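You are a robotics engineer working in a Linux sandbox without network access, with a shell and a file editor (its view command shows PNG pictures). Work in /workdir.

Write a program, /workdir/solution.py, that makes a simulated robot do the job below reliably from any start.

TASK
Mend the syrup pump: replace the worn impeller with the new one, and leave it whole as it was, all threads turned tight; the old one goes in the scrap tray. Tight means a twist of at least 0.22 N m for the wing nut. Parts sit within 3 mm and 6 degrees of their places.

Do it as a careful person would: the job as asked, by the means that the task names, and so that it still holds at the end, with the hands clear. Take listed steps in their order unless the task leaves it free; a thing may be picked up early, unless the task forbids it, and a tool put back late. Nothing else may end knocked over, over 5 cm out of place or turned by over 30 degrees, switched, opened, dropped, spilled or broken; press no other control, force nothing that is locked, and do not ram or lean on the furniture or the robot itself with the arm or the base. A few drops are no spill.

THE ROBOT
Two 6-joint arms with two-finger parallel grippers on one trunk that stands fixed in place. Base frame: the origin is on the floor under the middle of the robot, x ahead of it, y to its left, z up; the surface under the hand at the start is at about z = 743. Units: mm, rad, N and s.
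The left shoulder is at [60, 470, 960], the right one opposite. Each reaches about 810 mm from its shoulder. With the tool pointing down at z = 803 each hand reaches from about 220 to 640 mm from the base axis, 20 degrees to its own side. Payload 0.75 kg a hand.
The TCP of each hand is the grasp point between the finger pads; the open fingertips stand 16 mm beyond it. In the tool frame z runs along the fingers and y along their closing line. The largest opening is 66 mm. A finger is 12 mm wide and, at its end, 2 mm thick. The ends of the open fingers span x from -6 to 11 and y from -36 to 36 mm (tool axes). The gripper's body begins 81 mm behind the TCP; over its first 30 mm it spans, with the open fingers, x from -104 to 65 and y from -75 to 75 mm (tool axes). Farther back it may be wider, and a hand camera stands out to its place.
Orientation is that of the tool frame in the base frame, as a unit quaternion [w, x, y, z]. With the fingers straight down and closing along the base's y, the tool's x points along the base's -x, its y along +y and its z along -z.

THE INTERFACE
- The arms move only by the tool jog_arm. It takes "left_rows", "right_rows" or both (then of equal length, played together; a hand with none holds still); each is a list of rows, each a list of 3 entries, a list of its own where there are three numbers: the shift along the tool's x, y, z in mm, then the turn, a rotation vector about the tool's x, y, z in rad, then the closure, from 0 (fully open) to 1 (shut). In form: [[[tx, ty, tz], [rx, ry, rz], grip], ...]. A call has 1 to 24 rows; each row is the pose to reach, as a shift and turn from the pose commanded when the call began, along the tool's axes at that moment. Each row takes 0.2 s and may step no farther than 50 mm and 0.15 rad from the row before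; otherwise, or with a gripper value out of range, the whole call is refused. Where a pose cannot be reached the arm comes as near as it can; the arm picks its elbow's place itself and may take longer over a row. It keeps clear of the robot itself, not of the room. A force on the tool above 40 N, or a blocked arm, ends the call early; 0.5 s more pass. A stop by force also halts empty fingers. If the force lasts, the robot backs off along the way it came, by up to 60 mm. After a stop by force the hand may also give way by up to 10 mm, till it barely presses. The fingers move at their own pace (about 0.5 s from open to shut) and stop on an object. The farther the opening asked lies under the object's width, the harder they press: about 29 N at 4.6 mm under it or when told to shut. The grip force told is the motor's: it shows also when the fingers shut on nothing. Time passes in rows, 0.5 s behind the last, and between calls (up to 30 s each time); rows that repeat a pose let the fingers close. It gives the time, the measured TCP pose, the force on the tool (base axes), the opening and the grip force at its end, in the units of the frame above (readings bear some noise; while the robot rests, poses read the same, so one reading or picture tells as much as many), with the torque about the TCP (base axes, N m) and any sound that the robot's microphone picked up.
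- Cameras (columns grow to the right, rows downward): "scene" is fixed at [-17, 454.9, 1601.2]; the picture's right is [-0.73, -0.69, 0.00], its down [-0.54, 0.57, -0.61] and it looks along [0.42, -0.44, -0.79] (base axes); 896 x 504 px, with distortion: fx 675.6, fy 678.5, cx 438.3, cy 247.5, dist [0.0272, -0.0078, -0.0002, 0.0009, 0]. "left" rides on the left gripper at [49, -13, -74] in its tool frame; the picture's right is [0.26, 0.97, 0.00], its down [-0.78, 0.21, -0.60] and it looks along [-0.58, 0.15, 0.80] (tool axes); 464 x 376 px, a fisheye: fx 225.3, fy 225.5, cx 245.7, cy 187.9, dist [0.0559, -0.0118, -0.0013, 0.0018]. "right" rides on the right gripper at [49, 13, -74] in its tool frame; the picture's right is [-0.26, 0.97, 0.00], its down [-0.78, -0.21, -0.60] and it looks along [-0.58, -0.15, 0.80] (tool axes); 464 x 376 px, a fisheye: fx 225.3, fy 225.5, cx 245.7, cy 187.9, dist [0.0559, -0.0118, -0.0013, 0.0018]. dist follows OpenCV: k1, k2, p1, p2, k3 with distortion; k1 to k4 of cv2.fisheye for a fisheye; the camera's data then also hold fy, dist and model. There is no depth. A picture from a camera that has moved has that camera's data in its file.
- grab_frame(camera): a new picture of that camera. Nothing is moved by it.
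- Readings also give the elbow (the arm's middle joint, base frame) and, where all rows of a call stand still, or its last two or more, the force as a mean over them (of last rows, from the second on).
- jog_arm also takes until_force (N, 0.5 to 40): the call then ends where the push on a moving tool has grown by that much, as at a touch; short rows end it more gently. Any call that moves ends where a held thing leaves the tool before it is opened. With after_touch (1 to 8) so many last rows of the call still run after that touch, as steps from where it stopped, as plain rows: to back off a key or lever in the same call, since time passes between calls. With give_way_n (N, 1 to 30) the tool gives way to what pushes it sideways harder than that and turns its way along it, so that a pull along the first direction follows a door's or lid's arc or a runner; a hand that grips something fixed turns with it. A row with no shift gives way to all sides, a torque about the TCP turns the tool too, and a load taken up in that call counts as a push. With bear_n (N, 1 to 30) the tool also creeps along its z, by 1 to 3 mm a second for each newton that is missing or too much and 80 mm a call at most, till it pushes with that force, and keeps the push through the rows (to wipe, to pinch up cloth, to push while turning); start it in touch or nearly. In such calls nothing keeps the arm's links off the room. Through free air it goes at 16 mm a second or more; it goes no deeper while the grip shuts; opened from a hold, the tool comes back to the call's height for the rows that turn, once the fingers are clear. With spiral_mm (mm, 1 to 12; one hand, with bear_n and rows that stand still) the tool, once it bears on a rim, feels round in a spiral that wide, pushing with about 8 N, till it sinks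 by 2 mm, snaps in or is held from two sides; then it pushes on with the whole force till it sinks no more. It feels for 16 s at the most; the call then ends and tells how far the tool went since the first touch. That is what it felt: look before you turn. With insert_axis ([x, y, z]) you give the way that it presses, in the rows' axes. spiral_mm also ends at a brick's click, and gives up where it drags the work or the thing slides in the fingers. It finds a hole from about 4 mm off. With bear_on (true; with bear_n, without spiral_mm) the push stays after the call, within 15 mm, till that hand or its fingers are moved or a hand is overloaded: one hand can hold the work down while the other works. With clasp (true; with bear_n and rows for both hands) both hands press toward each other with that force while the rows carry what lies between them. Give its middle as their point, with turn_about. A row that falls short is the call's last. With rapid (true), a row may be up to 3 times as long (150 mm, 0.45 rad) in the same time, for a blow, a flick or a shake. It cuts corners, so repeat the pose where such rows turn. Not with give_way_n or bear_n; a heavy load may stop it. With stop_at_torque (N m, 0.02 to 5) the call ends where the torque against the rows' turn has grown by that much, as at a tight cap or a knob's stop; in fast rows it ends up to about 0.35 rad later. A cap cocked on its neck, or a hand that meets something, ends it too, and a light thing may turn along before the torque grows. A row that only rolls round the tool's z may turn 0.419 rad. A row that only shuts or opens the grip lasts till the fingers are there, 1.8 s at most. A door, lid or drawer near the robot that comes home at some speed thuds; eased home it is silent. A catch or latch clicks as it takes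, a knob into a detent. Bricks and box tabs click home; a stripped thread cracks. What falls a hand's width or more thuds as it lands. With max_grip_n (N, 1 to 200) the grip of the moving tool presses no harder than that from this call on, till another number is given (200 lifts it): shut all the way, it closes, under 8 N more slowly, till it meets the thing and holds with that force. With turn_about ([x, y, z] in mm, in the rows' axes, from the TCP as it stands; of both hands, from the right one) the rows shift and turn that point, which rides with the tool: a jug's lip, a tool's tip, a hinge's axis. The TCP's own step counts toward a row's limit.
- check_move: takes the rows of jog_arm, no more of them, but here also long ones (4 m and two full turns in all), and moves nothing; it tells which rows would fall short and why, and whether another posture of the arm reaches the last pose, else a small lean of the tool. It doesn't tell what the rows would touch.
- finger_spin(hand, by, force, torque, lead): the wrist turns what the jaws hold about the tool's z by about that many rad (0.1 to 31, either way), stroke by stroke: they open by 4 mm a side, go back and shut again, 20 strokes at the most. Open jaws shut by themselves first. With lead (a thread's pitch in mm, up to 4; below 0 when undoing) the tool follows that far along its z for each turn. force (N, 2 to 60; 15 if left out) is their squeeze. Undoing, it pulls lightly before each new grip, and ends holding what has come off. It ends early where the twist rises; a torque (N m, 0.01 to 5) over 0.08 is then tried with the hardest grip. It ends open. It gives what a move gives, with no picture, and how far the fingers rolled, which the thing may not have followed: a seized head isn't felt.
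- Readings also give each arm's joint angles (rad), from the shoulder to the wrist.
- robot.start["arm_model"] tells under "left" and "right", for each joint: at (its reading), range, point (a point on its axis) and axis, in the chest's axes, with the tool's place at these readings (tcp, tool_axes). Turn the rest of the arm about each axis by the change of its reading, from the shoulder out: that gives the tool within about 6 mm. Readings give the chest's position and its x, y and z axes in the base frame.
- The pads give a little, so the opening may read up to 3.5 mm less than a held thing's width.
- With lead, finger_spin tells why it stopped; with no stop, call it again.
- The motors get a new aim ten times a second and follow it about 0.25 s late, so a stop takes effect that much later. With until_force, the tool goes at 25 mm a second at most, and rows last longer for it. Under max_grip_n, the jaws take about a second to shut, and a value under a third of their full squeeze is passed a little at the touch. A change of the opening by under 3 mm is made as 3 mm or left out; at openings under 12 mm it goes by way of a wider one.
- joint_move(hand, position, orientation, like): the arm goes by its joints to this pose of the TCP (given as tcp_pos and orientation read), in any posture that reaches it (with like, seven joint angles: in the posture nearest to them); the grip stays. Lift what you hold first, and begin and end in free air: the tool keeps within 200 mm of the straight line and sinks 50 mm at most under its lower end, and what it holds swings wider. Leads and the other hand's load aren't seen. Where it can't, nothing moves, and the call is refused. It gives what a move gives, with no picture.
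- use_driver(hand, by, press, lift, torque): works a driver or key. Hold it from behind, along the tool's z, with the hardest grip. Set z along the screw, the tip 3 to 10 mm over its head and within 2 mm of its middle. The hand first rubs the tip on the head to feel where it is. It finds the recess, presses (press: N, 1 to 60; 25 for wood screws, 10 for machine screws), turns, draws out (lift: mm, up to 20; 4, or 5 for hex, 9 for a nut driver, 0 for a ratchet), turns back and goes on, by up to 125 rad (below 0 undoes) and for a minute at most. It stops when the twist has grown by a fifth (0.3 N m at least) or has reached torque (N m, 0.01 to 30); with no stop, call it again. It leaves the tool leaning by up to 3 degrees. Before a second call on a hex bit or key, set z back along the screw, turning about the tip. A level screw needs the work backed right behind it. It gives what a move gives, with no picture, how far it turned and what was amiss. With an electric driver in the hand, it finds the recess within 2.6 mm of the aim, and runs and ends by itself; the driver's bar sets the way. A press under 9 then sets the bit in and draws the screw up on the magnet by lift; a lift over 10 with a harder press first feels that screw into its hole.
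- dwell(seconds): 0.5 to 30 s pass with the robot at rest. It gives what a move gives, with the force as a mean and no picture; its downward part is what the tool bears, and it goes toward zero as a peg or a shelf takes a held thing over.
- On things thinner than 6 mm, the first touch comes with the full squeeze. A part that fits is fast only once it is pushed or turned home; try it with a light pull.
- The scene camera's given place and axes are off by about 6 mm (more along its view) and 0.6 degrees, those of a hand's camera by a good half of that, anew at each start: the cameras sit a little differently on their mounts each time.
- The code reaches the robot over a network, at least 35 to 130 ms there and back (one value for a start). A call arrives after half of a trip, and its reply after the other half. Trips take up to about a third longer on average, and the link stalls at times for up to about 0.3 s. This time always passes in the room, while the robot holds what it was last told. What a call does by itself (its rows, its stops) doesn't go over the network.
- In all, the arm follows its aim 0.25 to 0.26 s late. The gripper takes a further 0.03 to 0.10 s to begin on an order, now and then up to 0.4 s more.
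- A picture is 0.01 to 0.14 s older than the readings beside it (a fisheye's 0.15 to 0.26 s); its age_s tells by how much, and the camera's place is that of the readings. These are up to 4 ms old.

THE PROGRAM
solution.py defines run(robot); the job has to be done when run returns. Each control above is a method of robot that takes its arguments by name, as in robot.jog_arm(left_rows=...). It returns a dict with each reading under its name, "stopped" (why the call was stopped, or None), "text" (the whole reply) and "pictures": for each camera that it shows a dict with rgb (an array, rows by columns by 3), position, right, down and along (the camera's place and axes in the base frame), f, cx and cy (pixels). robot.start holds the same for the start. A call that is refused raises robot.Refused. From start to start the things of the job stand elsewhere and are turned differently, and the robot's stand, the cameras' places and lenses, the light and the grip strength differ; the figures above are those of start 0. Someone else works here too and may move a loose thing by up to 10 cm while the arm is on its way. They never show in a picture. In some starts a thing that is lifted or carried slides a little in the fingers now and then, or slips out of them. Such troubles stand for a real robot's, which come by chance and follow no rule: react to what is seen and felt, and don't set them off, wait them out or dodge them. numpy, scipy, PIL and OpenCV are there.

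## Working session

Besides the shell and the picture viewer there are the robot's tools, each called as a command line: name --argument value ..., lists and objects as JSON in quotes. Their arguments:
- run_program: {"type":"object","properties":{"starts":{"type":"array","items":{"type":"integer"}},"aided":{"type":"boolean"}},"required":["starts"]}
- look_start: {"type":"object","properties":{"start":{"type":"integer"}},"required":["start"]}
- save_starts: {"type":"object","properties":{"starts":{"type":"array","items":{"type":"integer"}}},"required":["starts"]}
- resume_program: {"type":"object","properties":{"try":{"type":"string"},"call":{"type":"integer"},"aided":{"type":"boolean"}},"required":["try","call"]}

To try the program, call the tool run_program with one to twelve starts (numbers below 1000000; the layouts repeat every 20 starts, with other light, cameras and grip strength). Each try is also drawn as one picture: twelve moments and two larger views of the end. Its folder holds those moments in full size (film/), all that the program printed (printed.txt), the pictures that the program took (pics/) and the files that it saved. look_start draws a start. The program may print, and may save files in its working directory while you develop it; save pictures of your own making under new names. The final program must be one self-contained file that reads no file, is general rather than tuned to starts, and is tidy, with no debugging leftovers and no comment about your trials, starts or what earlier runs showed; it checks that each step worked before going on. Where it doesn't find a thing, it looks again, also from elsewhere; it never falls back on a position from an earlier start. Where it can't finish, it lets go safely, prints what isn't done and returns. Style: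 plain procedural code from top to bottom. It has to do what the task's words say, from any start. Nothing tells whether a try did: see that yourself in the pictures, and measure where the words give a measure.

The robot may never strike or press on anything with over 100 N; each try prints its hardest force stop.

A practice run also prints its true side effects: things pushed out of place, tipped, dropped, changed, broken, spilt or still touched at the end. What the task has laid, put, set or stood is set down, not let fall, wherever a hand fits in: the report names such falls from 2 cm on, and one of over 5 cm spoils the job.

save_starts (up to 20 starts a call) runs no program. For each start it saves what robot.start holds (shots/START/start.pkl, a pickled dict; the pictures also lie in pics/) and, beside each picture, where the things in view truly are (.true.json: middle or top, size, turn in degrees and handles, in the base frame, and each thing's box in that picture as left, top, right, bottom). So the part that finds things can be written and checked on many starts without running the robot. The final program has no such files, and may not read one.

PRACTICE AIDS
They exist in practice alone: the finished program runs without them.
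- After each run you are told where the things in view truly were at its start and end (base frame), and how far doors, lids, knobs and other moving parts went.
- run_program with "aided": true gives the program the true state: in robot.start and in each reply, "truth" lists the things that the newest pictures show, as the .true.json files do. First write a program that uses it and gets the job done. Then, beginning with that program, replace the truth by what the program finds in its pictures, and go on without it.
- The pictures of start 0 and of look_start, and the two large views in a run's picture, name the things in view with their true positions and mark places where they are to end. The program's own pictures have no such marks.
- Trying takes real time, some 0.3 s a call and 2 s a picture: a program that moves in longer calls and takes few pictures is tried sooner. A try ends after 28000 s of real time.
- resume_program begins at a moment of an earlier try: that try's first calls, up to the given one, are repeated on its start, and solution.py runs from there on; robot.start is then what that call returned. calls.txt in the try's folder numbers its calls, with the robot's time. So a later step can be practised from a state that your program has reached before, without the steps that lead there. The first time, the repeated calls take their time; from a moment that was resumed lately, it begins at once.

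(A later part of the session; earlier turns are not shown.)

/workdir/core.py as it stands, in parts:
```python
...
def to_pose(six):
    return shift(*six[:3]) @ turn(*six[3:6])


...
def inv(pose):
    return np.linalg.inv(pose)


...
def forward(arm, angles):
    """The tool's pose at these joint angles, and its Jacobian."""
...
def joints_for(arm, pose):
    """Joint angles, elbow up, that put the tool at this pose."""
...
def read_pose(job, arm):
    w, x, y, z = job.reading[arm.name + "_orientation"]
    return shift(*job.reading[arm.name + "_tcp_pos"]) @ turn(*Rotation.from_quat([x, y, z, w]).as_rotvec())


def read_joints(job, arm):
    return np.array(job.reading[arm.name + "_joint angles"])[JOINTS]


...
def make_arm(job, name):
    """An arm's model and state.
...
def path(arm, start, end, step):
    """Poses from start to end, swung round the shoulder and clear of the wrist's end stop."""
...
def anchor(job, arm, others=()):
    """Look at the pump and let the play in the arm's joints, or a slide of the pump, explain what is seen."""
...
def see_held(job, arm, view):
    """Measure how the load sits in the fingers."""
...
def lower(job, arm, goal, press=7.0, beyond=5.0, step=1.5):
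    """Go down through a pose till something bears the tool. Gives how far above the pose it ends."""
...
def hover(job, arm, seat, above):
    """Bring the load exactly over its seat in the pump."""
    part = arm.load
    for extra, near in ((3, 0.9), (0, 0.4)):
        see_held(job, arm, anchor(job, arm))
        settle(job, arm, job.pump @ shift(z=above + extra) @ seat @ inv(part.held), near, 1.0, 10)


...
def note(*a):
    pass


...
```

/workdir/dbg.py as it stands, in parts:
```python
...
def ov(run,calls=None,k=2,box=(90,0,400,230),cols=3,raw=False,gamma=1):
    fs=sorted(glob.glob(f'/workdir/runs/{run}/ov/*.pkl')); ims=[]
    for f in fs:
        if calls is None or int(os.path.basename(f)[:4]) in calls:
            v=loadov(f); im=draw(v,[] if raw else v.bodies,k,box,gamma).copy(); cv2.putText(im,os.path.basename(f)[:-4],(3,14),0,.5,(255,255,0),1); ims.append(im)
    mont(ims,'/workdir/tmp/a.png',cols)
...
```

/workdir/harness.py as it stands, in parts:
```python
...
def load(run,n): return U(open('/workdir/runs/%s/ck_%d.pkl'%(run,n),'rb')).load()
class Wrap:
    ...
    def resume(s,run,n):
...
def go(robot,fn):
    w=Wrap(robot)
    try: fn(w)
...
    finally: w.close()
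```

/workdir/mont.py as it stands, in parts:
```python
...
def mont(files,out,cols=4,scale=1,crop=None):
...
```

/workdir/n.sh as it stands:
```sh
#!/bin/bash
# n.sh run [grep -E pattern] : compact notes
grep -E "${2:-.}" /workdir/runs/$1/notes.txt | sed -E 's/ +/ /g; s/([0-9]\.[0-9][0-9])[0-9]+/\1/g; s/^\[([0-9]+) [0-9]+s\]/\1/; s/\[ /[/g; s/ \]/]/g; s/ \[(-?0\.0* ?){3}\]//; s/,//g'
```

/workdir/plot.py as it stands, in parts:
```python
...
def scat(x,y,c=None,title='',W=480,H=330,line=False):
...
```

```bash
cd /workdir && cat src/f_work.py src/z_debug.py harness.py build.py edit.py dbg.py
```

```text
# ---------------------------------------------------------------- handling parts

def rigid(pose):
    return sized(pose, 1 / norm(pose[:3, 0]))


def make_part(name, shape, hold, girth, period, seat=None, depth=0.0):
    """A part that is gripped at height hold, where it is girth wide, and that looks the same every period.

    seat is its place in the pump's frame, into which it slides by depth; pose is where it was last seen.
    """
    return SimpleNamespace(name=name, shape=shape, hold=hold, girth=girth, period=period, seat=seat, depth=depth,
                           seated=seat is not None, pose=None, held=None)


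def see_part(job, view, part):
    """Update a part's pose from a close view. Gives whether it is still about there."""
    if part.seated:
        part.pose = job.pump @ part.seat
        return True
    tilt = 0.004 if tilt_of(rigid(part.pose)) < 0.06 else 0.04
    start = part.pose if tilt > 0.01 else sized(standing([*part.pose[:3, 3], yaw_of(part.pose)]), job.scale)
    pose, share, _ = fit_shape(view, part.shape, start, [2.5, 2.5, 3, tilt, tilt, 0.08], (8, 6, 4, 3, 2), tries=16)
    note("see", part.name, share, to_six(inv(part.pose) @ pose))
    show(view, [(part.shape, pose)])
    if share > 0.42:
        part.pose = pose
    return share > 0.42


def spot_part(job, view, part):
    """Search a view from high above for a loose part. Gives its likely poses with their shares."""
    sign = {"wing nut": view.gold, "worn impeller": view.brown * (1 - bare(view)),
            "new impeller": (1 - view.brown) * (1 - bare(view)), "cover": cv2.dilate(1 - bare(view), np.ones((25, 25)))}
    points = CELLS[norm(CELLS - view.camera[:2, 3]) < 230]
    points = np.c_[points, np.full(len(points), job.table + 4)]
    tops = points + part.hold * UP
    keep = sample(cv2.blur(sign[part.name], (9, 9)), project(view, apply(inv(view.camera), tops))[:, None])[:, 0] > 0.3
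    keep &= ~hidden(view, tops, [(job.shape, job.pump)])
    for other in job.parts:
        if other is not part and other.pose is not None and not other.seated:
            keep &= norm(points[:, :2] - other.pose[:2, 3]) > 20
    points, found = points[keep], []
    poses = [sized(turn(z=yaw), job.scale) for yaw in np.linspace(0, part.period, 16, endpoint=False)]
    merit = np.array([edge_merit(view, part.shape, pose, points) for pose in poses]) if keep.any() else np.zeros(1)
    while len(found) < 4 and merit.max() > 0.1:
        k, j = np.unravel_index(merit.argmax(), merit.shape)
        note("merit", merit.max(), points[j])
        merit[:, norm(points - points[j]) < 8] = 0
        tilt = 0.12 if part.shape is IMPELLER else 0.02
        found.append(fit_shape(view, part.shape, shift(*points[j]) @ poses[k], [2, 2, 3, tilt, tilt, 0.08], tries=10)[:2])
    return found


def stations(job, near):
    """Places from which to survey the table, the nearest first, each with its arm."""
    places = [near[:2] + step for step in ([0, 0], [0, -200], [0, 200], [110, 0], [-110, 0], [0, -400], [0, 400])]
    return [(job.arms[int(y < 0)], [np.clip(x, 340, 480), y]) for x, y in places if abs(y) < 820]


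def find_part(job, part):
    """Search the table for a loose part, outward from where it was last."""
    for arm, middle in stations(job, part.pose[:3, 3]):
        found = [fit for view in survey(job, arm, middle) for fit in spot_part(job, view, part)]
        pose, share = max(found, key=lambda fit: fit[1], default=(None, 0))
        note("find", part.name, [(f[0][:3, 3].round(), round(f[1], 2)) for f in found])
        if share > 0.5:
            turned = yaw_of(pose) - yaw_of(part.pose)
            part.pose = pose @ turn(z=wrap(turned, part.period) - turned)
            return
    raise Failed("the %s is nowhere to be seen" % part.name)


def tray_middle(job):
    """The middle of the scrap tray's floor on the map, or None."""
    room = clearance(cv2.morphologyEx(job.ground[..., 2], cv2.MORPH_CLOSE, np.ones((7, 7))) > 0.25)
    note("tray", room.max(), CELLS[room > room.max() - 12].mean(0))
    return np.r_[CELLS[room > room.max() - 12].mean(0), job.table + 4] if room.max() > 42 else None


def find_tray(job):
    for arm, middle in stations(job, job.pump[:2, 3] + [90, 280]):
        survey(job, arm, middle)
        if tray_middle(job) is not None:
            return tray_middle(job)
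    raise Failed("the scrap tray is nowhere to be seen")


def grip_pose(part, pose, heading, lean=0.0):
    """The tool pose that grips a part at this pose, the fingers leaning out toward the heading."""
    return (rigid(pose @ shift(z=part.hold)) @ turn(z=heading - yaw_of(pose)) @ turn(y=np.pi - lean)
            @ shift(-1.0, 0, -10))


def heading_for(arm, part, pose, twist=0.0):
    """The heading in line with the part that comes nearest to this twist of the wrist."""
    wanted = bearing(arm, pose[:3, 3]) + twist
    return wanted + wrap(yaw_of(pose) - wanted, part.period)


def chart(job, view):
    """Enter in the map of the table how bare, blue and red it looks below this view."""
    near = norm(CELLS - view.camera[:2, 3]) < 1.3 * (view.camera[2, 3] - job.table)
    points = np.c_[CELLS[near], np.full(near.sum(), job.table + 4)]
    load = view.arm.load
    shown = ~hidden(view, points, [(job.shape, job.pump)] + ([(load.shape, view.tool @ load.held)] if load else []))
    near[near] = shown
    pixels = project(view, apply(inv(view.camera), points[shown]))
    job.ground[near] = sample(np.dstack([bare(view), view.blue, view.red]), pixels[:, None])[:, 0]


def survey(job, arm, middle):
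    """Views of the table round a point, from high above."""
    views = []
    for back in (70, -20):
        travel(job, arm, pointing([max(middle[0] - back, 290), middle[1], job.table + 250], 0.0))
        views.append(look(job, arm))
        chart(job, views[-1])
    return views


def free_spot(job, arm, part):
    """A bare place for a part in easy reach: the cover shows best on the board, the rest on the table."""
    room = clearance(job.ground[..., 0] > 0.5)
    board = cv2.blur(job.ground[..., 1], (7, 7)) > 0.5
    radius = job.scale * norm(part.shape.edges[:, :2]).max()
    from_pump, from_arm = norm(CELLS - job.pump[:2, 3]), norm(CELLS - arm.shoulder[:2])
    fit = (room > radius + 6) & (from_pump > 200) & (abs(from_arm - 390) < 110) & (abs(CELLS[..., 0] - 385) < 75)
    if not fit.any():
        raise Failed("there is no room to put down the " + part.name)
    cost = (0.3 * from_pump + 0.5 * abs(CELLS[..., 0] - 385) + 8 * np.maximum(radius + 35 - room, 0)
            + 150 * (board != (part.shape is COVER)))
    cell = np.unravel_index(np.where(fit, cost, np.inf).argmin(), cost.shape)
    return np.r_[CELLS[cell], job.table + 8 * board[cell]]


def lean_for(arm, part, pose, rise):
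    """The least lean of the fingers with which the arm gets to a part at this pose and this much above it."""
    for lean in np.arange(0, 0.66, 0.02):
        if overreach(arm, shift(z=rise) @ grip_pose(part, pose, bearing(arm, pose[:3, 3]), lean)) < 0:
            return lean
    return np.inf


def shut_on(job, arm, part):
    """Shut the fingers. Gives whether they hold the part where they should."""
    width = set_opening(job, arm, 0)
    note("shut", part.name, width, job.reading[arm.name + "_finger_force"])
    return -3.5 < width - part.girth * job.scale < 2.5


def see_held(job, arm, view):
    """Measure how the load sits in the fingers."""
    part = arm.load
    pose, share, _ = fit_shape(view, part.shape, view.tool @ part.held, [1.5, 1.5, 1.5, 0.03, 0.03, 0.06],
                               (6, 4, 3, 2), tries=8)
    note("held", share, to_six(inv(view.tool @ part.held) @ pose))
    show(view, [(part.shape, pose), (job.shape, job.pump)])
    if share > 0.35:
        part.held = inv(view.tool) @ pose


def lower(job, arm, goal, press=7.0, beyond=5.0, step=1.5):
    """Go down through a pose till something bears the tool. Gives how far above the pose it ends."""
    level, free = tool_pose(job, arm)[2, 3] - goal[2, 3], []
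    while True:
        keep_on_line(job, arm)
        level -= step
        drive(job, arm, [shift(z=level) @ goal], rest=2)
        above = tool_pose(job, arm)[2, 3] - goal[2, 3]
        free.append(push_on(job, arm))
        note("lower", level, gap(goal, tool_pose(job, arm)).round(1), job.reading[arm.name + "_ft_force"])
        if free[-1] - np.median(free[:-1] or free) > press or above - level > 9 or above < -beyond:
            return above


def pull(job, arm, force, rise=3.5):
    """Pull on what is gripped, no harder than this. Gives whether it came up."""
    goal, start = arm.goal, tool_pose(job, arm)
    for level in np.arange(3, rise + 2 * force, 3):
        drive(job, arm, [shift(z=level) @ goal], rest=1)
        risen = tool_pose(job, arm)[2, 3] - start[2, 3]
        note("pull", level, gap(start, tool_pose(job, arm)).round(1), job.reading[arm.name + "_ft_force"], opening(job, arm))
        if push_on(job, arm) < -force:
            break
        if risen > rise:
            return True
        if risen > 1 or level > 9:
            keep_on_line(job, arm)
    move(job, arm, shift(z=risen) @ goal, step=8, rest=0)
    return False


def pick_up(job, arm, part, aside=0.0, lean=0.0):
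    """Grip a part, with the hand turned this far aside from it, and lift it clear."""
    for attempt in range(5):
        arm.width = part.girth + 26
        ahead = bearing(arm, part.pose[:3, 3])
        heading = ahead + wrap(yaw_of(part.pose) + aside - ahead, 2 * np.pi if part.shape is COVER else part.period)
        slant = max(lean, lean_for(arm, part, part.pose, 12 + part.depth * part.seated))
        if slant > 1:
            raise Failed("the %s is out of reach" % part.name)
        grip = inv(part.pose) @ grip_pose(part, part.pose, heading, slant)
        travel(job, arm, shift(z=50) @ part.pose @ grip)
        for above, near in ((8, 2.0), (0, 0.9)):
            if not see_part(job, (anchor if part.seated else look)(job, arm), part):
                find_part(job, part)
                break
            settle(job, arm, shift(z=above) @ part.pose @ grip, near, 1.3 * near)
        else:
            if shut_on(job, arm, part):
                arm.load, part.held = part, inv(grip)
                if part.seated and not pull(job, arm, 34, part.depth + 3):
                    raise Failed("the %s doesn't come out" % part.name)
                part.seated = False
                move(job, arm, raised(arm, arm.goal, arm.goal[2, 3] + 30), step=12)
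                return
            set_opening(job, arm, part.girth + 26)
    raise Failed("the fingers don't get hold of the " + part.name)


def let_go(job, arm):
    part = arm.load
    part.pose, arm.load = tool_pose(job, arm) @ part.held, None
    set_opening(job, arm, part.girth + 18)
    move(job, arm, raised(arm, arm.goal, arm.goal[2, 3] + 50), step=12)


def hover(job, arm, seat, above):
    """Bring the load exactly over its seat in the pump."""
    part = arm.load
    for extra, near in ((3, 0.9), (0, 0.4)):
        see_held(job, arm, anchor(job, arm))
        settle(job, arm, job.pump @ shift(z=above + extra) @ seat @ inv(part.held), near, 1.0, 10)


def set_down(job, arm, spot):
    """Stand the load on a spot and let go."""
    part = arm.load
    place = sized(standing([*spot, bearing(arm, spot) + yaw_of(turn(y=np.pi) @ part.held)]), job.scale)
    travel(job, arm, shift(z=35) @ place @ inv(part.held))
    see_held(job, arm, look(job, arm))
    goal = place @ inv(part.held)
    settle(job, arm, shift(z=7) @ goal, 2.5, 2.5)
    lower(job, arm, goal, 5, 16)
    let_go(job, arm)


# ---------------------------------------------------------------- the wing nuts

def see_nut(job, view, nut):
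    """Find the nut on its stud. Gives how far it stands above the cover, or None if it isn't there."""
    seat = job.pump @ nut.stud
    wings = grid([-16, -13, -10, 10, 13, 16], [0], [12, 20])
    poses = [seat @ shift(z=z) @ turn(z=a) for a in np.arange(0, np.pi, 0.1) for z in (0, 3, 6)]
    gold = sample(view.gold, np.array([project(view, apply(inv(view.camera) @ pose, wings)) for pose in poses])).mean(1)
    starts = [poses[k] for k in np.argsort(-gold)[[0, 2, 5, 9, 14, 20]]]
    pose, share, _ = max((fit_shape(view, NUT, start, [0.5, 0.5, 2, 0.005, 0.005, 0.12]) for start in starts),
                         key=lambda fit: fit[1])
    note("nut", gold.max(), share, to_six(inv(seat) @ pose))
    show(view, [(job.shape, job.pump), (NUT, pose)])
    if share < 0.35:
        return None
    nut.pose = pose
    return (inv(seat) @ pose)[2, 3]


def grip_nut(job, arm, nut, way):
    """From above the stud or round it, grip the nut's barrel with the wrist near this twist. Gives its height."""
    for attempt in range(5):
        height = see_nut(job, anchor(job, arm), nut)
        if height is None:
            raise Failed("no nut")
        ahead = bearing(arm, nut.pose[:3, 3])
        twist = heading_for(arm, nut, nut.pose, way * (TWIST + 0.3 - np.pi / 2)) - ahead + way * 0.3
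        goal = shift(z=max(0, 2 - height)) @ grip_pose(nut, nut.pose, ahead + np.clip(twist, -TWIST, TWIST))
        swing = to_polar(arm, arm.goal)[5] - to_polar(arm, goal)[5]
        far = norm(gap(arm.goal, goal)[:3]) > 12
        if abs(swing) > 0.3:
            roll(job, arm, swing)
        settle(job, arm, shift(z=6 * far) @ goal, 1.3 + far, 1.3 + far)
        if far or abs(swing) > 1:
            continue
        if shut_on(job, arm, nut):
            return height
        set_opening(job, arm, 52)
    raise Failed("the fingers don't get hold of a wing nut")


def undo_nut(job, arm, nut):
    """Turn a nut off its stud in half turns and lift it."""
    seat = job.pump @ nut.stud
    arm.width = 52
    travel(job, arm, shift(z=42) @ grip_pose(nut, seat, bearing(arm, seat[:3, 3]) - 1.4))
    for stroke in range(30):
        height = grip_nut(job, arm, nut, -1)
        nut.held = inv(tool_pose(job, arm)) @ nut.pose
        swing = TWIST - to_polar(arm, arm.goal)[5]
        roll(job, arm, -swing)
        note("rolled", opening(job, arm), job.reading[arm.name + "_ft_force"], job.reading[arm.name + "_ft_torque"])
        if (height + swing / 6 > 6.3 or stroke > 9) and pull(job, arm, 12):
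            arm.load = nut
            move(job, arm, shift(z=35) @ arm.goal, step=10)
            see_held(job, arm, look(job, arm))
            return
        arm.width = 52
        roll(job, arm, swing if swing > 5.5 else 2 * TWIST)
    raise Failed("a wing nut doesn't come off")


def note(*a):
    pass


def show(*a, **k):
    pass
"""dev wrapper: logs calls, notes, overlays and checkpoints"""
import os; os.environ['OMP_NUM_THREADS']='1'; os.environ['OPENBLAS_NUM_THREADS']='1'
import pickle,time,copy,traceback,numpy as np,cv2
import core,dbg
from PIL import Image
np.set_printoptions(precision=3,suppress=True,linewidth=220)
SH=lambda:{k:v for k,v in vars(core).items() if k.isupper() and hasattr(v,'edges')}
class P(pickle.Pickler):
    def persistent_id(s,o): return next((k for k,v in SH().items() if v is o),None) if isinstance(o,core.SimpleNamespace) else None
class U(pickle.Unpickler):
    def persistent_load(s,k): return SH()[k]
def load(run,n): return U(open('/workdir/runs/%s/ck_%d.pkl'%(run,n),'rb')).load()
class Wrap:
    def __init__(s,robot,n0=0):
        s.r=robot; s.start=robot.start; s.Refused=robot.Refused; s.log=[('start',{},robot.start)]; s.n=n0; s.t=0
        s.f=open('notes.txt','w'); os.makedirs('ov',exist_ok=True); s.k=0
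        core.note=s.note; core.show=s.show; core.checkpoint=s.checkpoint
    def __getattr__(s,n):
        def f(**k):
            try: r=getattr(s.r,n)(**k)
            except s.Refused as e: s.note('REFUSED',n,e); raise
            s.n+=1; s.t=r.get('time_s',s.t); s.log.append((n,k,{a:b for a,b in r.items() if a!='pictures'}))
            extra={a:b for a,b in r.items() if b and not a.startswith(('left_','right_','chest')) and a not in('text','time_s','truth','pictures','taken') and 'joints allow' not in a and 'stops so far' not in a}
            if extra: s.note('  >>',n,extra)
            return r
        return f
    def note(s,*a):
        print('[%d %.0fs]'%(s.n,s.t),*[('%.3f'%x if isinstance(x,(float,np.floating)) else x) for x in a],file=s.f,flush=True)
    def show(s,view,bodies,tag=''):
        s.k+=1; d={k:v for k,v in vars(view).items() if k in('camera','fisheye','cast','lens','focal','centre','tool','width','read','joints')}
        d['png']=cv2.imencode('.png',view.rgb.astype(np.uint8))[1]
        name=lambda sh:[k for k,v in vars(core).items() if v is sh][0]
        d['bodies']=[(name(sh),p) for sh,p in bodies]; d['blockers']=[(name(sh),p) for sh,p in view.blockers]; d['truth']=s.log[-1][2].get('truth')
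        pickle.dump(d,open('ov/%04d_%03d%s.pkl'%(s.n,s.k,tag),'wb'))
    def checkpoint(s,job,name):
        r=job.robot; job.robot=None
        for v in job.sightings:
            for k in ('rgb','dx','dy','light','gold','blue','red','blockers'): vars(v).pop(k,None)
        P(open('ck_%d.pkl'%s.n,'wb')).dump(job); job.robot=r; s.note('CHECKPOINT',name)
    def resume(s,run,n):
        job=load(run,n); job.robot=s; s.n=n; return job
    def close(s): pickle.dump(s.log,open('log.pkl','wb'))
def go(robot,fn):
    w=Wrap(robot)
    try: fn(w)
    except Exception as e: print('EXC',repr(e)[:200]); w.note(traceback.format_exc())
    finally: w.close()
import glob,sys
src=''.join(open(f).read() for f in sorted(glob.glob('/workdir/src/*.py')))
open('/workdir/core.py','w').write(src.rstrip()+'\n')
if 'final' in sys.argv: open('/workdir/solution.py','w').write(src.rstrip()+'\n')
def sub(f,a,b):
    f='/workdir/src/'+f+'.py'; s=open(f).read(); assert s.count(a)==1,(f,a,s.count(a)); open(f,'w').write(s.replace(a,b))
def cut(f,a,b,new):
    f='/workdir/src/'+f+'.py'; s=open(f).read(); i=s.index(a); j=s.index(b,i+1) if b else len(s); open(f,'w').write(s[:i]+new+s[j:])
def put(new,after=None):
    """replace functions by name, or insert after a function"""
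    import re,glob
    for body in re.split(r'\n\n\n(?=def )',new.strip('\n')):
        name=re.match(r'def (\w+)',body)[1]; done=False
        for n,keep in ((name,False),(after,True)):
            for f in sorted(glob.glob('/workdir/src/*.py')):
                s=open(f).read(); m=n and not done and re.search(r'^def %s\(.*?\n\n\n'%n,s,re.S|re.M)
                if m: open(f,'w').write(s[:m.end() if keep else m.start()]+body+'\n\n\n'+s[m.end():]); done=True
        assert done,name; after=name
def drop(*names):
    import re,glob
    for f in glob.glob('/workdir/src/*.py'):
        s=open(f).read()
        for n in names: s=re.sub(r'^def %s\(.*?\n\n\n'%n,'',s,1,re.S|re.M)
        open(f,'w').write(s)
import os; os.environ['OMP_NUM_THREADS']='1'; os.environ['OPENBLAS_NUM_THREADS']='1'
import pickle,time,glob,sys
from core import *
from mont import mont
from truth import truth
np.set_printoptions(precision=2,suppress=True,linewidth=200)
def draw(view,bodies,k=3,box=None,gamma=1,others=()):
    im=cv2.resize((255*(view.rgb/255)**gamma).astype(np.uint8),None,fx=k,fy=k,interpolation=cv2.INTER_CUBIC)
    for i,(shape,pose) in enumerate(bodies):
        e=outline(view,shape,pose,[b for j,b in enumerate(bodies) if j!=i]+list(others))
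        if not len(e): continue
        uv=project(view,apply(inv(view.camera)@pose,e[:,:3])); n,q,ok=nearest_edges(view,e,pose,2)
        for u,o,qq in zip(uv,ok,q): cv2.circle(im,tuple((((u+.5)*k-.5)*16).astype(int)),14,(0,255,0) if o and norm(u-qq)<.7 else (255,0,0),-1,cv2.LINE_AA,4)
    if box is not None:
        box=[max(0,int(b)) for b in box]; im=im[box[1]*k:box[3]*k,box[0]*k:box[2]*k]
    return im
def world(st):
    t=truth(st); s=(t['syrup pump'][0]['size'][0]+t['syrup pump'][0]['size'][1])/(160+227); c=np.mean([n['centre'] for n in t['wing nut']],0)
    return shift(c[0],c[1],t['syrup pump'][0]['foot_top_z'][0]+104*s)@turn(z=np.radians(t['syrup pump'][0]['yaw']+90)),s
import core
def loadov(f):
    d=pickle.load(open(f,'rb')); C=d['camera']; L=d['lens']
    v=make_view(dict(rgb=cv2.imdecode(d['png'],1),position=C[:3,3],right=C[:3,0],down=C[:3,1],along=C[:3,2],model='fisheye' if d['fisheye'] else 'radial',dist=L[3::-1] if d['fisheye'] else [L[2],L[1],0,0,L[0]],f=d['focal'][0],fy=d['focal'][1],cx=d['centre'][0],cy=d['centre'][1]),d['cast'])
    v.blockers=[(getattr(core,n),p) for n,p in d['blockers']]; v.bodies=[(getattr(core,n),p) for n,p in d['bodies']]; v.names=[n for n,p in d['bodies']]
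    for k in ('tool','width','read','joints','truth'): setattr(v,k,d.get(k))
    return v
def ov(run,calls=None,k=2,box=(90,0,400,230),cols=3,raw=False,gamma=1):
    fs=sorted(glob.glob(f'/workdir/runs/{run}/ov/*.pkl')); ims=[]
    for f in fs:
        if calls is None or int(os.path.basename(f)[:4]) in calls:
            v=loadov(f); im=draw(v,[] if raw else v.bodies,k,box,gamma).copy(); cv2.putText(im,os.path.basename(f)[:-4],(3,14),0,.5,(255,255,0),1); ims.append(im)
    mont(ims,'/workdir/tmp/a.png',cols)
def rectify(v,pose,xr,yr,k=12,gamma=.7,gs=5):
    X,Y=np.meshgrid(np.arange(xr[0],xr[1],1/k),np.arange(yr[1],yr[0],-1/k)); P=np.stack([X,Y,0*X],-1)
    im=(255*(cv2.remap(v.rgb,project(v,apply(inv(v.camera)@pose,P)).astype(np.float32),None,cv2.INTER_CUBIC).clip(0,255)/255)**gamma).astype(np.uint8)
    for x in range(int(np.ceil(xr[0]/gs))*gs,int(xr[1])+1,gs):
        for y in range(int(np.ceil(yr[0]/gs))*gs,int(yr[1])+1,gs): cv2.circle(im,(int((x-xr[0])*k),int((yr[1]-y)*k)),2 if x and y else 3,(0,255,255) if x and y else (255,0,255),-1)
    return im
def at(run,c,i=0): return loadov(sorted(glob.glob('/workdir/runs/%s/ov/%04d*'%(run,c)))[i])
```

```bash
cd /workdir && ./n.sh 012_start9 "^\[" | cut -c1-150; ls runs runs/012_start9 runs/012_start9/ov; cat truth.py mont.py
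```

```text
385 tray 63.00 [487.53 54.19]
385 tray 63.00 [487.53 54.19]
385 lean 0.36 0.42
389 anchor 0.73 [0. -0. 2. -1. -2. -4.]
390 settle 1 [-1.3 -0. 1. 0.1 -0.7 -0.1]
391 anchor 0.70 [2. -2. 1. -5. -1. 2.]
392 settle 1 [0.2 0.5 -0.4 0.2 -0. 0.]
393 shut worn impeller 19.70 32.30
394 pull 3 [-0. -0.1 0.2 -0.7 -0.3 -0.7] [1.4 0.9 -8.2] 19.70
395 pull 6 [-0.3 -0. 0.9 -1.4 0.2 -0.8] [0.1 -1.0 -6.4] 19.70
396 pull 9 [-0.3 0.1 2.8 -1.2 -0.2 -0.8] [1.7 1.6 -10.2] 19.70
397 pull 12 [-0.2 -0.2 6.6 -1.1 0.7 0.5] [2.3 1.3 -9.0] 19.70
398 pull 15 [-0.2 -0.4 10.8 -1.5 0.9 0.7] [-1.0 -0.4 -7.0] 19.70
399 pull 18 [-0.1 -0.5 11.2 -0.8 0.9 -0.5] [1.6 1.6 -8.5] 19.70
400 pull 21 [-0.1 -0.5 11.3 -0.8 0.9 -0.5] [4.1 4.9 -12.1] 19.70
401 pull 24 [-0.2 -0.5 11.3 -0.8 0.9 -0.5] [3.7 4.0 -15.5] 19.70
402 pull 27 [-0.5 -0.5 15.6 -1. 1.1 -0.1] [2.1 2.3 -14.0] 19.70
403 pull 30 [-0.3 -0.6 16.5 -1.4 0.9 -0.1] [4.3 4.5 -15.8] 19.70
404 pull 33 [-0.3 -0.5 20.3 -0.9 0.6 -0.2] [2.6 2.2 -14.4] 19.70
405 pull 36 [-0.8 -0.5 22.2 -1.3 0.4 -0.3] [2.4 1.1 -15.2] 19.70
406 pull 39 [-0.9 -0.4 22.6 -1.7 0.2 -0.6] [0.5 -1.1 -17.8] 19.70
407 pull 42 [1.8 2.7 37.1 3.5 -2.8 0.8] [-0.2 0.3 -5.6] 19.70
410 held 0.73 [0.94 -0.64 0.17 -0.01 -0.01 -0.00]
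411 settle 1 [-0.3 -0.2 -1.4 -1.5 1.1 0.4]
412 lower 6.94 [0.2 0.7 8.6 1.5 -0.2 -0.4] [-15.1 -17.1 0.1]
413 lower 5.44 [0.7 0.4 6.4 0. -0.1 -0.3] [-14.7 -16.5 0.9]
414 lower 3.94 [-0.4 -1.4 1.8 -1.4 1.1 -0.4] [6.1 8.7 3.8]
415 lower 2.44 [-0. -1. 1.8 -0.3 -0.2 -0.1] [15.4 17.5 -1.5]
416 lower 0.94 [1.1 1.8 1.9 0.1 -0.9 -0.7] [-13.9 -16.7 1.8]
417 lower -0.55 [0.4 0.8 1.5 0.8 -0.5 -0.5] [14.8 17.8 -1.8]
418 lower -2.05 [0.2 0.6 1.4 0.5 -0.3 0.8] [-5.3 -5.3 2.7]
419 lower -3.55 [0.2 0.6 1.4 0.5 -0.3 0.8] [-3.1 -3.7 3.2]
420 lower -5.05 [0.3 0.8 1.4 0.7 -0.6 0.5] [-3.1 -3.5 4.3]
421 lower -6.55 [0.6 1.1 1.4 0.8 -0.5 -0.4] [-13.8 -14.9 3.4]
422 lower -8.05 [0.7 1.2 1.4 0.8 -0.5 -0.5] [4.5 5.3 4.7]
425 see worn impeller 0.74 [-0.32 0.13 0.53 0.00 0.00 0.00]
427 anchor 0.71 [-1. 0. 2. 1. -1. -7.]
429 anchor 0.74 [0. 1. 2. -1. -0. -4.]
433 merit 0.50 [450. -438. 746.35]
433 merit 0.22 [378. -561. 746.35]
433 merit 0.18 [333. -231. 746.35]
433 merit 0.18 [372. -555. 746.35]
433 merit 0.51 [453. -438. 746.35]
433 merit 0.20 [366. -228. 746.35]
433 merit 0.20 [447. -444. 746.35]
433 merit 0.18 [387. -561. 746.35]
433 find new impeller [(array([451. -439. 748.]) np.float64(0.57)) (array([379. -560. 746.]) np.float64(0.15)) (array([333. -231. 747.]) np.float64(0.
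435 see new impeller 0.72 [0.81 -0.18 2.42 -0.00 0.00 0.00]
436 settle 1 [0.9 -0.2 -0.9 -0. 1. 1.2]
437 see new impeller 0.71 [0.31 -0.06 -0.45 -0. -0. -0.]
438 settle 1 [0.5 -0.5 0.5 0.1 -0.2 0.2]
439 shut new impeller 19.70 33.30
441 CHECKPOINT new held
442 anchor 0.69 [1. 0. 2. -2. -1. -0.]
442 held 0.69 [0.09 0.33 0.38 0.00 -0.00 -0.00]
444 settle 2 [-0. -0.6 0.2 1.1 -0.1 0.3]
445 anchor 0.71 [1. 0. 2. -3. -1. 0.]
445 held 0.74 [0.09 0.02 -0.08 0.00 -0.00 0.00]
448 settle 3 [-0.2 0.2 0.6 -0.5 0.5 -0.6]
449 lower 27.84 [0.3 0.1 28.7 1.4 -0.6 0.7] [1.2 1.5 3.5]
450 lower 25.84 [0.4 -0.2 24.9 -0.5 0.2 0.7] [-6.6 -8.5 -0.2]
451 lower 23.84 [0.5 -0.3 24.5 -0.2 0.5 -0.4] [-1.2 -1.4 2.8]
452 lower 21.84 [0.6 0.1 24. -0.4 0.1 -0.4] [0.8 2.1 9.4]
452 23.97
453 anchor 0.73 [2. 0. 2. -4. -2. 1.]
453 held 0.69 [0.06 0.06 -0.07 0.00 -0.00 -0.00]
runs:
002_start1
003_start0
003_start16
003_start19
003_start3
004_start9
005_start9
006_start9
007_start9
008_start9
009_start2
009_start9
010_start9
011_start9
012_start9

runs/012_start9:
calls.txt
ck_441.pkl
film
film.png
log.pkl
notes.txt
ov
pics
printed.txt
solution.py

runs/012_start9/ov:
0410_001.pkl
0425_002.pkl
0427_003.pkl
0429_004.pkl
0435_005.pkl
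0437_006.pkl
0442_007.pkl
0445_008.pkl
0453_009.pkl
import json,pickle,numpy as np
def truth(s):
    T={}
    for c in ['scene','left','right']:
        for t in json.load(open(f'/workdir/shots/{s}/pics/000_{c}.true.json'))['things']:
            if 'centre' in t: T[(t['name'],tuple(t['centre']))]=t
    o={}
    for (n,_),t in T.items(): o.setdefault(n,[]).append(t)
    return o
import sys,glob,numpy as np
from PIL import Image,ImageDraw
def mont(files,out,cols=4,scale=1,crop=None):
    ims=[]
    for f in files:
        im=Image.open(f).convert('RGB') if isinstance(f,str) else Image.fromarray(f)
        if crop: im=im.crop(crop)
        if scale!=1: im=im.resize((int(im.width*scale),int(im.height*scale)),Image.LANCZOS)
        if isinstance(f,str): ImageDraw.Draw(im).text((2,2),f.split('/')[-1],fill=(255,255,0))
        ims.append(im)
    w=max(i.width for i in ims);h=max(i.height for i in ims)
    o=Image.new('RGB',(w*min(cols,len(ims)),h*((len(ims)+cols-1)//cols)))
    for k,i in enumerate(ims): o.paste(i,(w*(k%cols),h*(k//cols)))
    o.save(out)
if __name__=='__main__':
    mont(sys.argv[3:],'/workdir/tmp/a.png',int(sys.argv[1]),float(sys.argv[2]))
```

```bash
cd /workdir && python -c "
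from dbg import *
ov('012_start9',[427,429,445,453],k=3,box=(90,0,400,260),cols=2,raw=True,gamma=.7)
"
```

```text
(no output)
```

View /workdir/tmp/a.png

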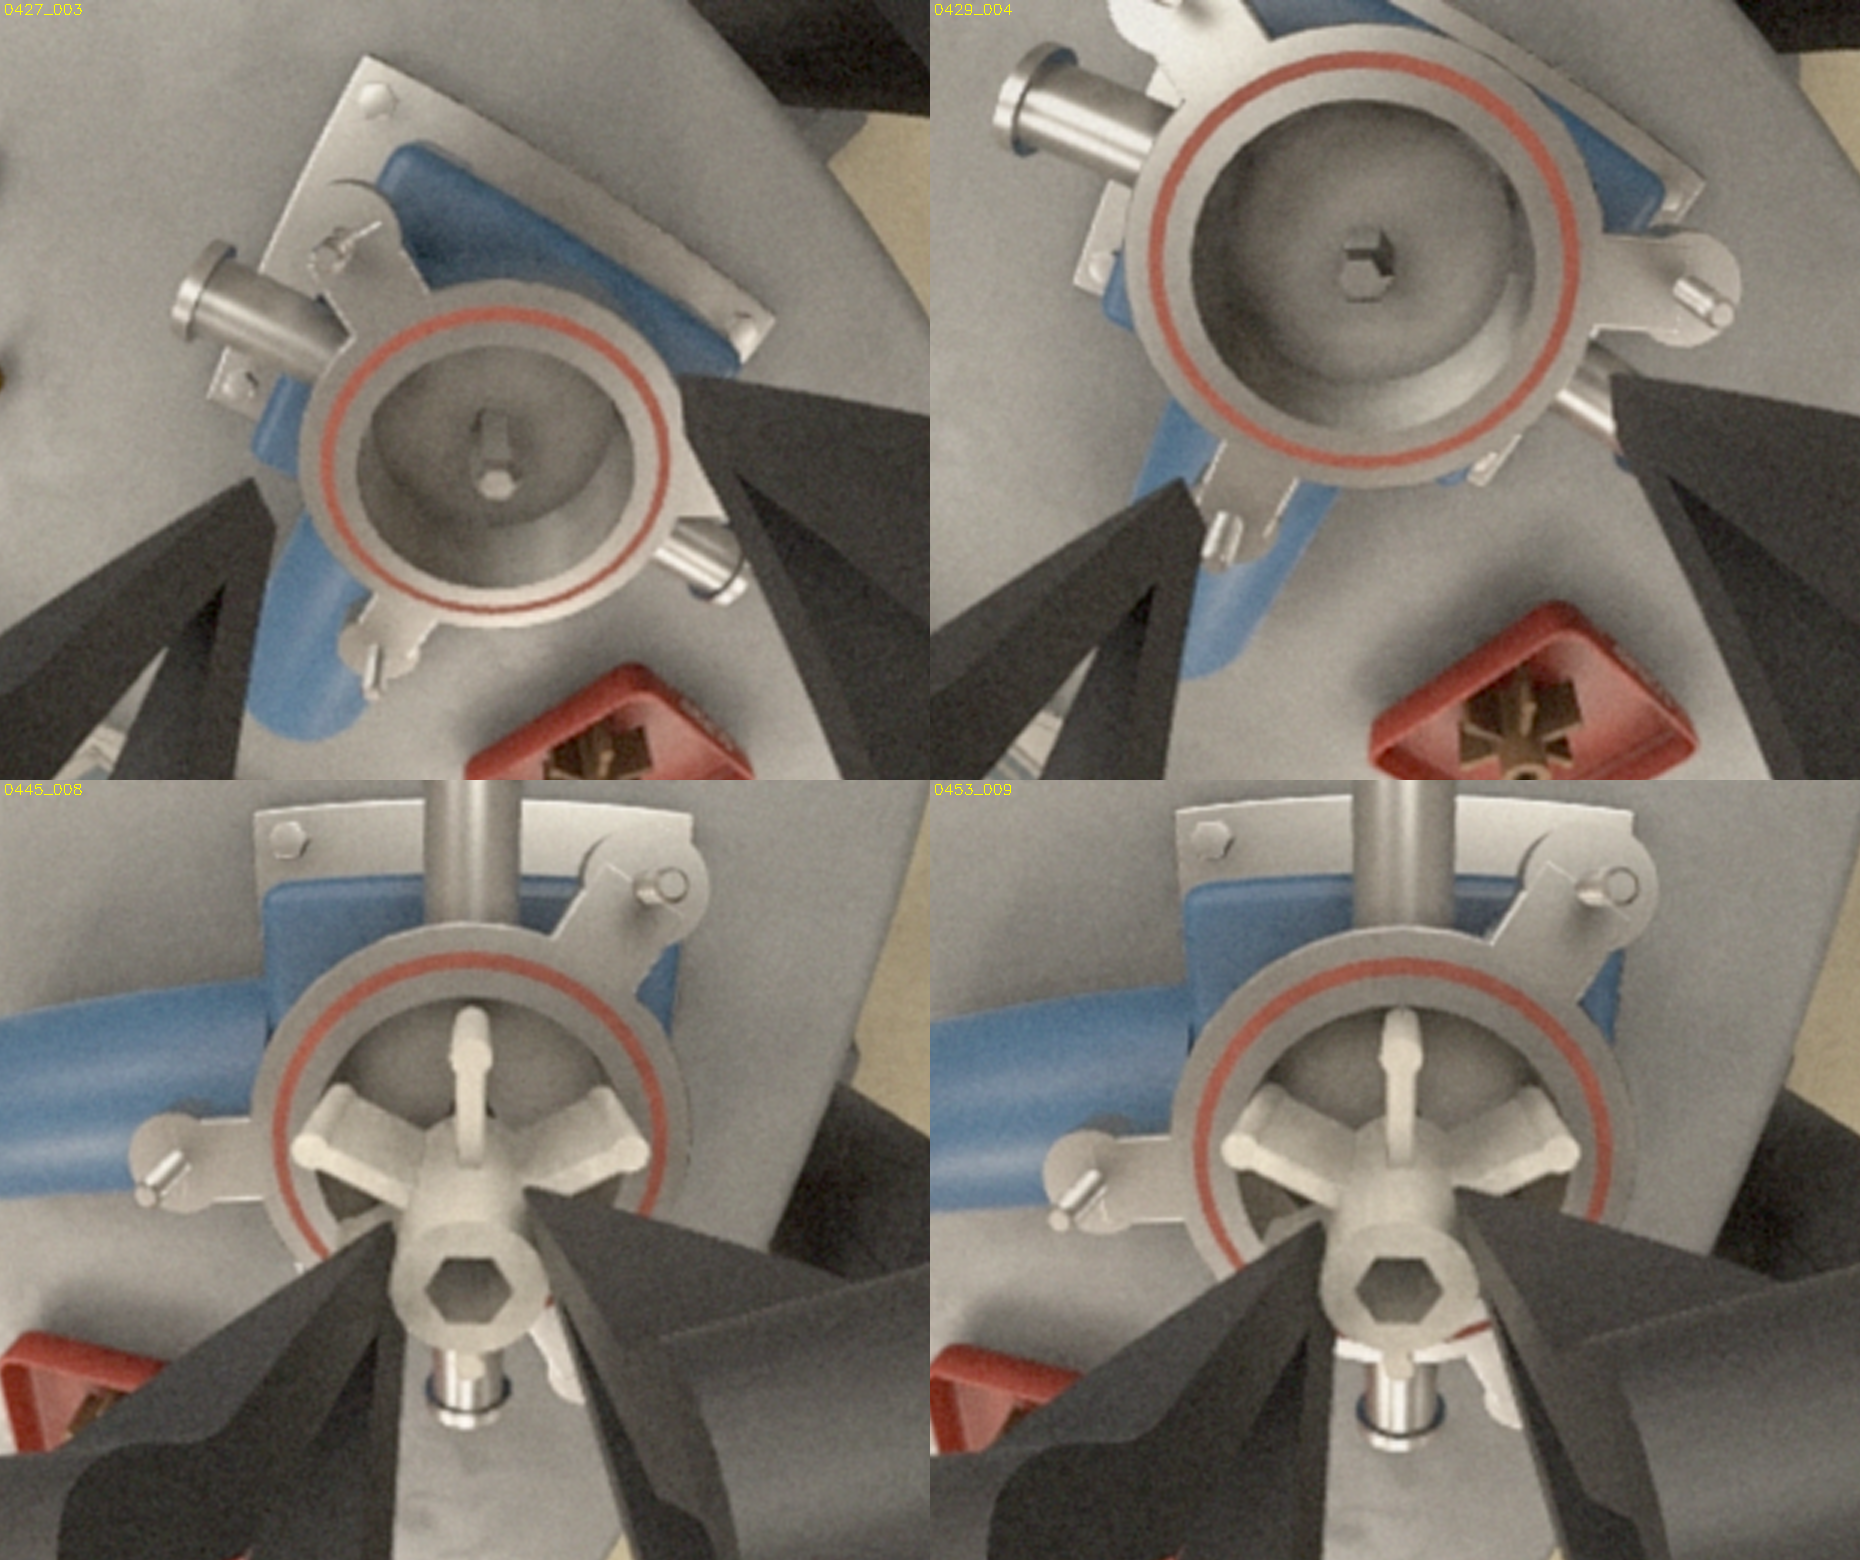

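```bash
cd /workdir && cat > solution.py <<'E'
import sys; sys.path.insert(0,'/workdir')
import harness,pickle
from core import *
def main(w):
    job=w.resume('012_start9',441); L,R=job.arms; n=job.new
    hover(job,R,n.seat,30)
    w.note(lower(job,R,job.pump@n.seat@inv(n.held),25,2,2)); see_held(job,R,anchor(job,R))
def run(robot): harness.go(robot,main)
E
sed -i 's/above - level > 9 or/above - level > 9+press or/' src/f_work.py && python build.py
```

```text
(no output)
```

resume_program --try "012_start9" --call 441

```text
start 9: the program ran to its end; ended at 743 s after 42 calls; force stops 1, the hardest at 40 N; side effects: ip impeller is still touched; picture: runs/013_start9/film.png
truly, at the start (base frame, mm): syrup pump middle [389.0, -125.0, 796.0], turned -85.0 degrees; new impeller middle [457.0, -437.0, 770.0], turned 17.0 degrees; pump cover middle [354.0, -129.0, 854.0], turned -85.0 degrees; wing nut middle [401.0, -124.0, 857.0], turned -150.0 degrees; wing nut middle [304.0, -80.0, 857.0], turned 43.0 degrees; wing nut middle [314.0, -186.0, 857.0], turned 94.0 degrees; scrap tray top [488.0, 65.0, 743.0], turned -99.0 degrees; scrap tray middle [488.0, 65.0, 752.0], turned -99.0 degrees; drip insert middle [378.0, 310.0, 752.0], turned -86.0 degrees; spares board middle [406.0, -523.0, 743.0], turned -97.0 degrees; pump leaflet middle [744.0, -302.0, 878.0], turned -87.0 degrees
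truly, at the end (base frame, mm): syrup pump middle [390.0, -125.0, 796.0], turned -85.0 degrees; new impeller middle [340.0, -129.0, 837.0], turned 95.0 degrees; pump cover middle [370.0, -538.0, 764.0], turned -149.0 degrees; wing nut middle [344.0, -417.0, 758.0], turned 8.0 degrees; worn impeller middle [481.0, 46.0, 766.0], turned -84.0 degrees; scrap tray top [488.0, 66.0, 743.0], turned -99.0 degrees; scrap tray middle [488.0, 66.0, 752.0], turned -99.0 degrees; drip insert middle [378.0, 310.0, 752.0], turned -86.0 degrees; spares board middle [406.0, -523.0, 743.0], turned -97.0 degrees; pump leaflet middle [744.0, -302.0, 878.0], turned -87.0 degrees
EXC Stopped('stopped in row 2 (right hand): the force on the tool passed its limit at 40 N (the readings are from after the stop); the commanded pose is now the measured one')
```

```bash
cd /workdir && ./n.sh 013_start9 "^\[" | cut -c1-150
```

```text
442 anchor 0.69 [1. 0. 2. -2. -1. -0.]
442 held 0.63 [-0.04 0.10 -3.53 -0.00 -0.02 -0.02]
444 settle 2 [-0.2 0.8 0.7 1.3 -0.2 -0.8]
445 anchor 0.71 [2. 1. 2. -4. -2. 1.]
445 held 0.72 [0.48 0.19 -1.66 0.00 0.00 0.00]
455 settle 10 [0.2 0.9 0.7 0.9 -0.1 -1.1]
456 lower 27.73 [0.1 0.9 29.5 0.7 -0.5 0.3] [-2.0 -2.9 5.2]
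457 lower 25.73 [0.1 1. 29.3 0.9 -0.1 0.3] [0.3 -0.8 8.7]
458 lower 23.73 [0.1 0.3 26.1 0. 0. 0.4] [2.1 1.4 5.6]
459 lower 21.73 [0.2 0.3 24.1 0.1 0. 0.4] [1.7 -0.2 8.0]
460 lower 19.73 [0.2 0.3 24.1 0.4 -0.2 -0.4] [0.0 0.9 7.8]
461 lower 17.73 [0.1 0.4 22.4 0.4 -0.2 -0.4] [1.3 0.8 8.8]
462 lower 15.73 [0.2 0.5 20.4 0.4 -0.2 -0.3] [-0.1 0.7 8.5]
463 lower 13.73 [0.2 0.4 18.8 0.2 -0.5 -0.2] [2.6 2.0 10.9]
464 lower 11.73 [0.4 0.1 18.1 0.6 -0.7 -0.8] [1.8 1.1 11.6]
465 lower 9.73 [0.3 0.3 17. 0.6 -0.7 -0.7] [0.3 0.4 11.3]
466 lower 7.73 [0.3 0.3 17. 0.6 -0.7 0.4] [-2.5 -3.9 10.2]
467 lower 5.73 [0.3 0.1 16.7 1. 0.1 0.7] [-0.8 -1.3 14.7]
468 lower 3.73 [0.3 0.3 16.7 0.8 -0.3 1.] [0.7 0.6 16.3]
469 lower 1.73 [0.3 0.2 15.2 0.3 -0.4 0.2] [0.6 0.7 17.1]
470 lower -0.26 [0.5 0.2 14.1 0.5 -0.1 -0.1] [-2.6 -3.3 17.3]
471 lower -2.26 [0.5 0.2 14. 0.5 -0.1 -0.1] [-3.5 -2.3 18.6]
472 lower -4.26 [0.6 0.6 13.1 0.3 -0.4 -0.1] [0.4 -0.8 20.9]
473 lower -6.26 [0.6 0.8 12.7 0.7 -0.6 -0.3] [0.5 0.4 25.4]
474 lower -8.26 [0.6 0.8 12.6 0.7 -0.6 -0.3] [-3.6 -4.0 23.7]
475 lower -10.26 [0.6 0.8 12.5 0.7 -0.6 -0.3] [0.0 -0.7 25.4]
476 lower -12.26 [0.6 0.9 12.2 0.5 -1. -0.] [-5.5 -7.9 25.1]
477 lower -14.26 [0.5 0.7 12. 0.2 -1.3 -0.] [-1.4 -1.2 28.5]
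478 lower -16.26 [0.3 0.7 8.7 -0.2 -0.5 0.3] [-2.8 -2.7 26.3]
479 lower -18.26 [0.4 0.7 8.4 0.1 -0.7 0.4] [-0.9 -0.6 29.5]
480 lower -20.26 [0.6 0.6 8. 0.5 -0. -0.2] [-2.9 -3.1 30.3]
481 lower -22.26 [0.7 0.5 7.6 0.6 0. -0.2] [-0.4 -1.0 36.4]
482 lower -24.26 [1. 0.5 7. 0.3 -0.3 -0.5] [-1.4 -2.9 36.0]
483 >> jog_arm {'stopped': 'stopped in row 2 (right hand): the force on the tool passed its limit at 40 N (the readings are from after the stop); the 
483 Traceback (most recent call last):
```

```bash
cd /workdir && cat leads.py plot.py; python -c "
from dbg import *
ov('013_start9',[442,445],k=3,box=(140,30,370,230),cols=2,gamma=.7)
"
```

```text
from dbg import *
import harness
def leads(run,a,b,name='right',ck=None):
    L=pickle.load(open(f'runs/{run}/log.pkl','rb'))
    if ck: job=harness.load(*ck); arm=job.arms[name=='right']; n0=ck[1]
    else: job=SimpleNamespace(reading=L[0][2]); arm=make_arm(job,name); n0=0
    aim=arm.aim
    for i,(n,k,r) in enumerate(L[1:],n0+1):
        if name+'_rows' not in k: continue
        job.reading=r; row=k[name+'_rows'][-1]; aim=aim@to_pose(np.r_[row[0],row[1]])
        if r['stopped']: aim=read_pose(job,arm)
        if a<=i<=b:
            q=read_joints(job,arm); J=forward(arm,q)[1]; W=np.r_[np.array(r[name+'_ft_force'])/1000,np.array(r[name+'_ft_torque'])/200]
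            print(i,(1000*q).astype(int),(1000*(joints_for(arm,aim)-q)).round().astype(int),(J.T@W).round(1),r[name+'_ft_torque'])
import numpy as np,cv2
def scat(x,y,c=None,title='',W=480,H=330,line=False):
    im=np.full((H,W,3),255,np.uint8); x=np.asarray(x,float); y=np.asarray(y,float)
    lo=np.array([x.min(),y.min()]); hi=np.array([x.max(),y.max()])+1e-9; P=lambda a,b:(int(40+(a-lo[0])/(hi[0]-lo[0])*(W-50)),int(H-20-(b-lo[1])/(hi[1]-lo[1])*(H-40)))
    for i in (0,1):
        st=10**np.floor(np.log10((hi[i]-lo[i])/3)); st*=1 if (hi[i]-lo[i])/st<9 else 2 if (hi[i]-lo[i])/st<18 else 5
        for t in np.arange(np.ceil(lo[i]/st),hi[i]/st)*st:
            a,b=(P(t,lo[1]),P(t,hi[1])) if i==0 else (P(lo[0],t),P(hi[0],t)); cv2.line(im,a,b,(215,215,215),1)
            cv2.putText(im,'%g'%round(t,6),(a[0]-8,H-5) if i==0 else (0,a[1]+4),0,.35,(0,0,0),1)
    for k,(a,b) in enumerate(zip(x,y)):
        col=(90,90,90) if c is None or c[k]==0 else (220,0,0) if c[k]>0 else (0,0,220)
        cv2.circle(im,P(a,b),2,col,-1)
        if line and k: cv2.line(im,P(x[k-1],y[k-1]),P(a,b),col,1)
    cv2.putText(im,title,(45,14),0,.45,(0,0,0),1); return im
```

View /workdir/tmp/a.png

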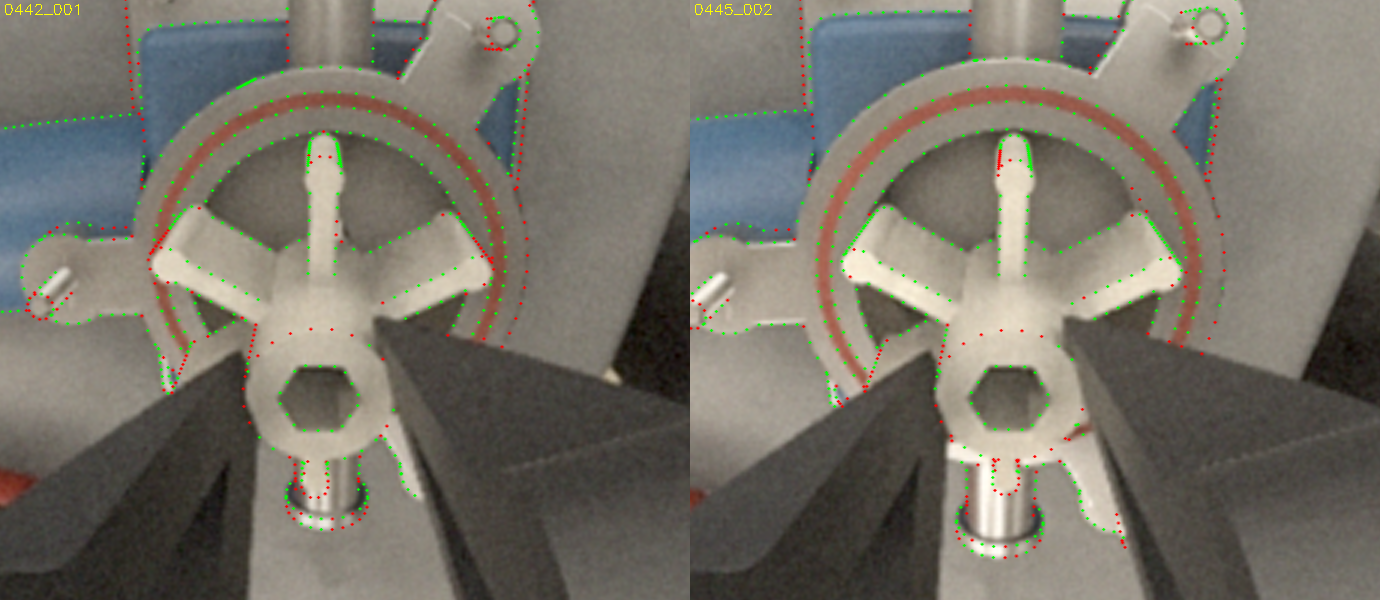

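```bash
cd /workdir && cat > t7.py <<'E'
from dbg import *
import harness
from plot import scat
def data(run,name,ck=None):
    L=pickle.load(open(f'runs/{run}/log.pkl','rb'))
    if ck: job=harness.load(*ck); arm=job.arms[name=='right']; n0=ck[1]
    else: job=SimpleNamespace(reading=L[0][2]); arm=make_arm(job,name); n0=0
    aim=arm.aim; D=[]
    for i,(n,k,r) in enumerate(L[1:],n0+1):
        if name+'_rows' not in k: continue
        job.reading=r; row=k[name+'_rows'][-1]; aim=aim@to_pose(np.r_[row[0],row[1]])
        if r['stopped']: aim=read_pose(job,arm); continue
        if len(k[name+'_rows'])>12: continue
        q=read_joints(job,arm); J=forward(arm,q)[1]; W=np.r_[np.array(r[name+'_ft_force'])/1000,np.array(r[name+'_ft_torque'])/200]
        D.append(np.r_[i,q,joints_for(arm,aim)-q,J.T@W])
    return np.array(D)
if __name__=='__main__':
    A=data('012_start9','right',('010_start9',379)); B=data('013_start9','right',('012_start9',441)); C=data('010_start9','right',('009_start9',49))
    D=np.vstack([C,A,B]); c=np.r_[np.zeros(len(C)),np.ones(len(A)),-np.ones(len(B))]
    mont([scat(1000*D[:,7+j],D[:,13+j],c,'j%d'%(j+1)) for j in range(6)],'tmp/a.png',3)
E
python t7.py
```

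```text
(no output)
```

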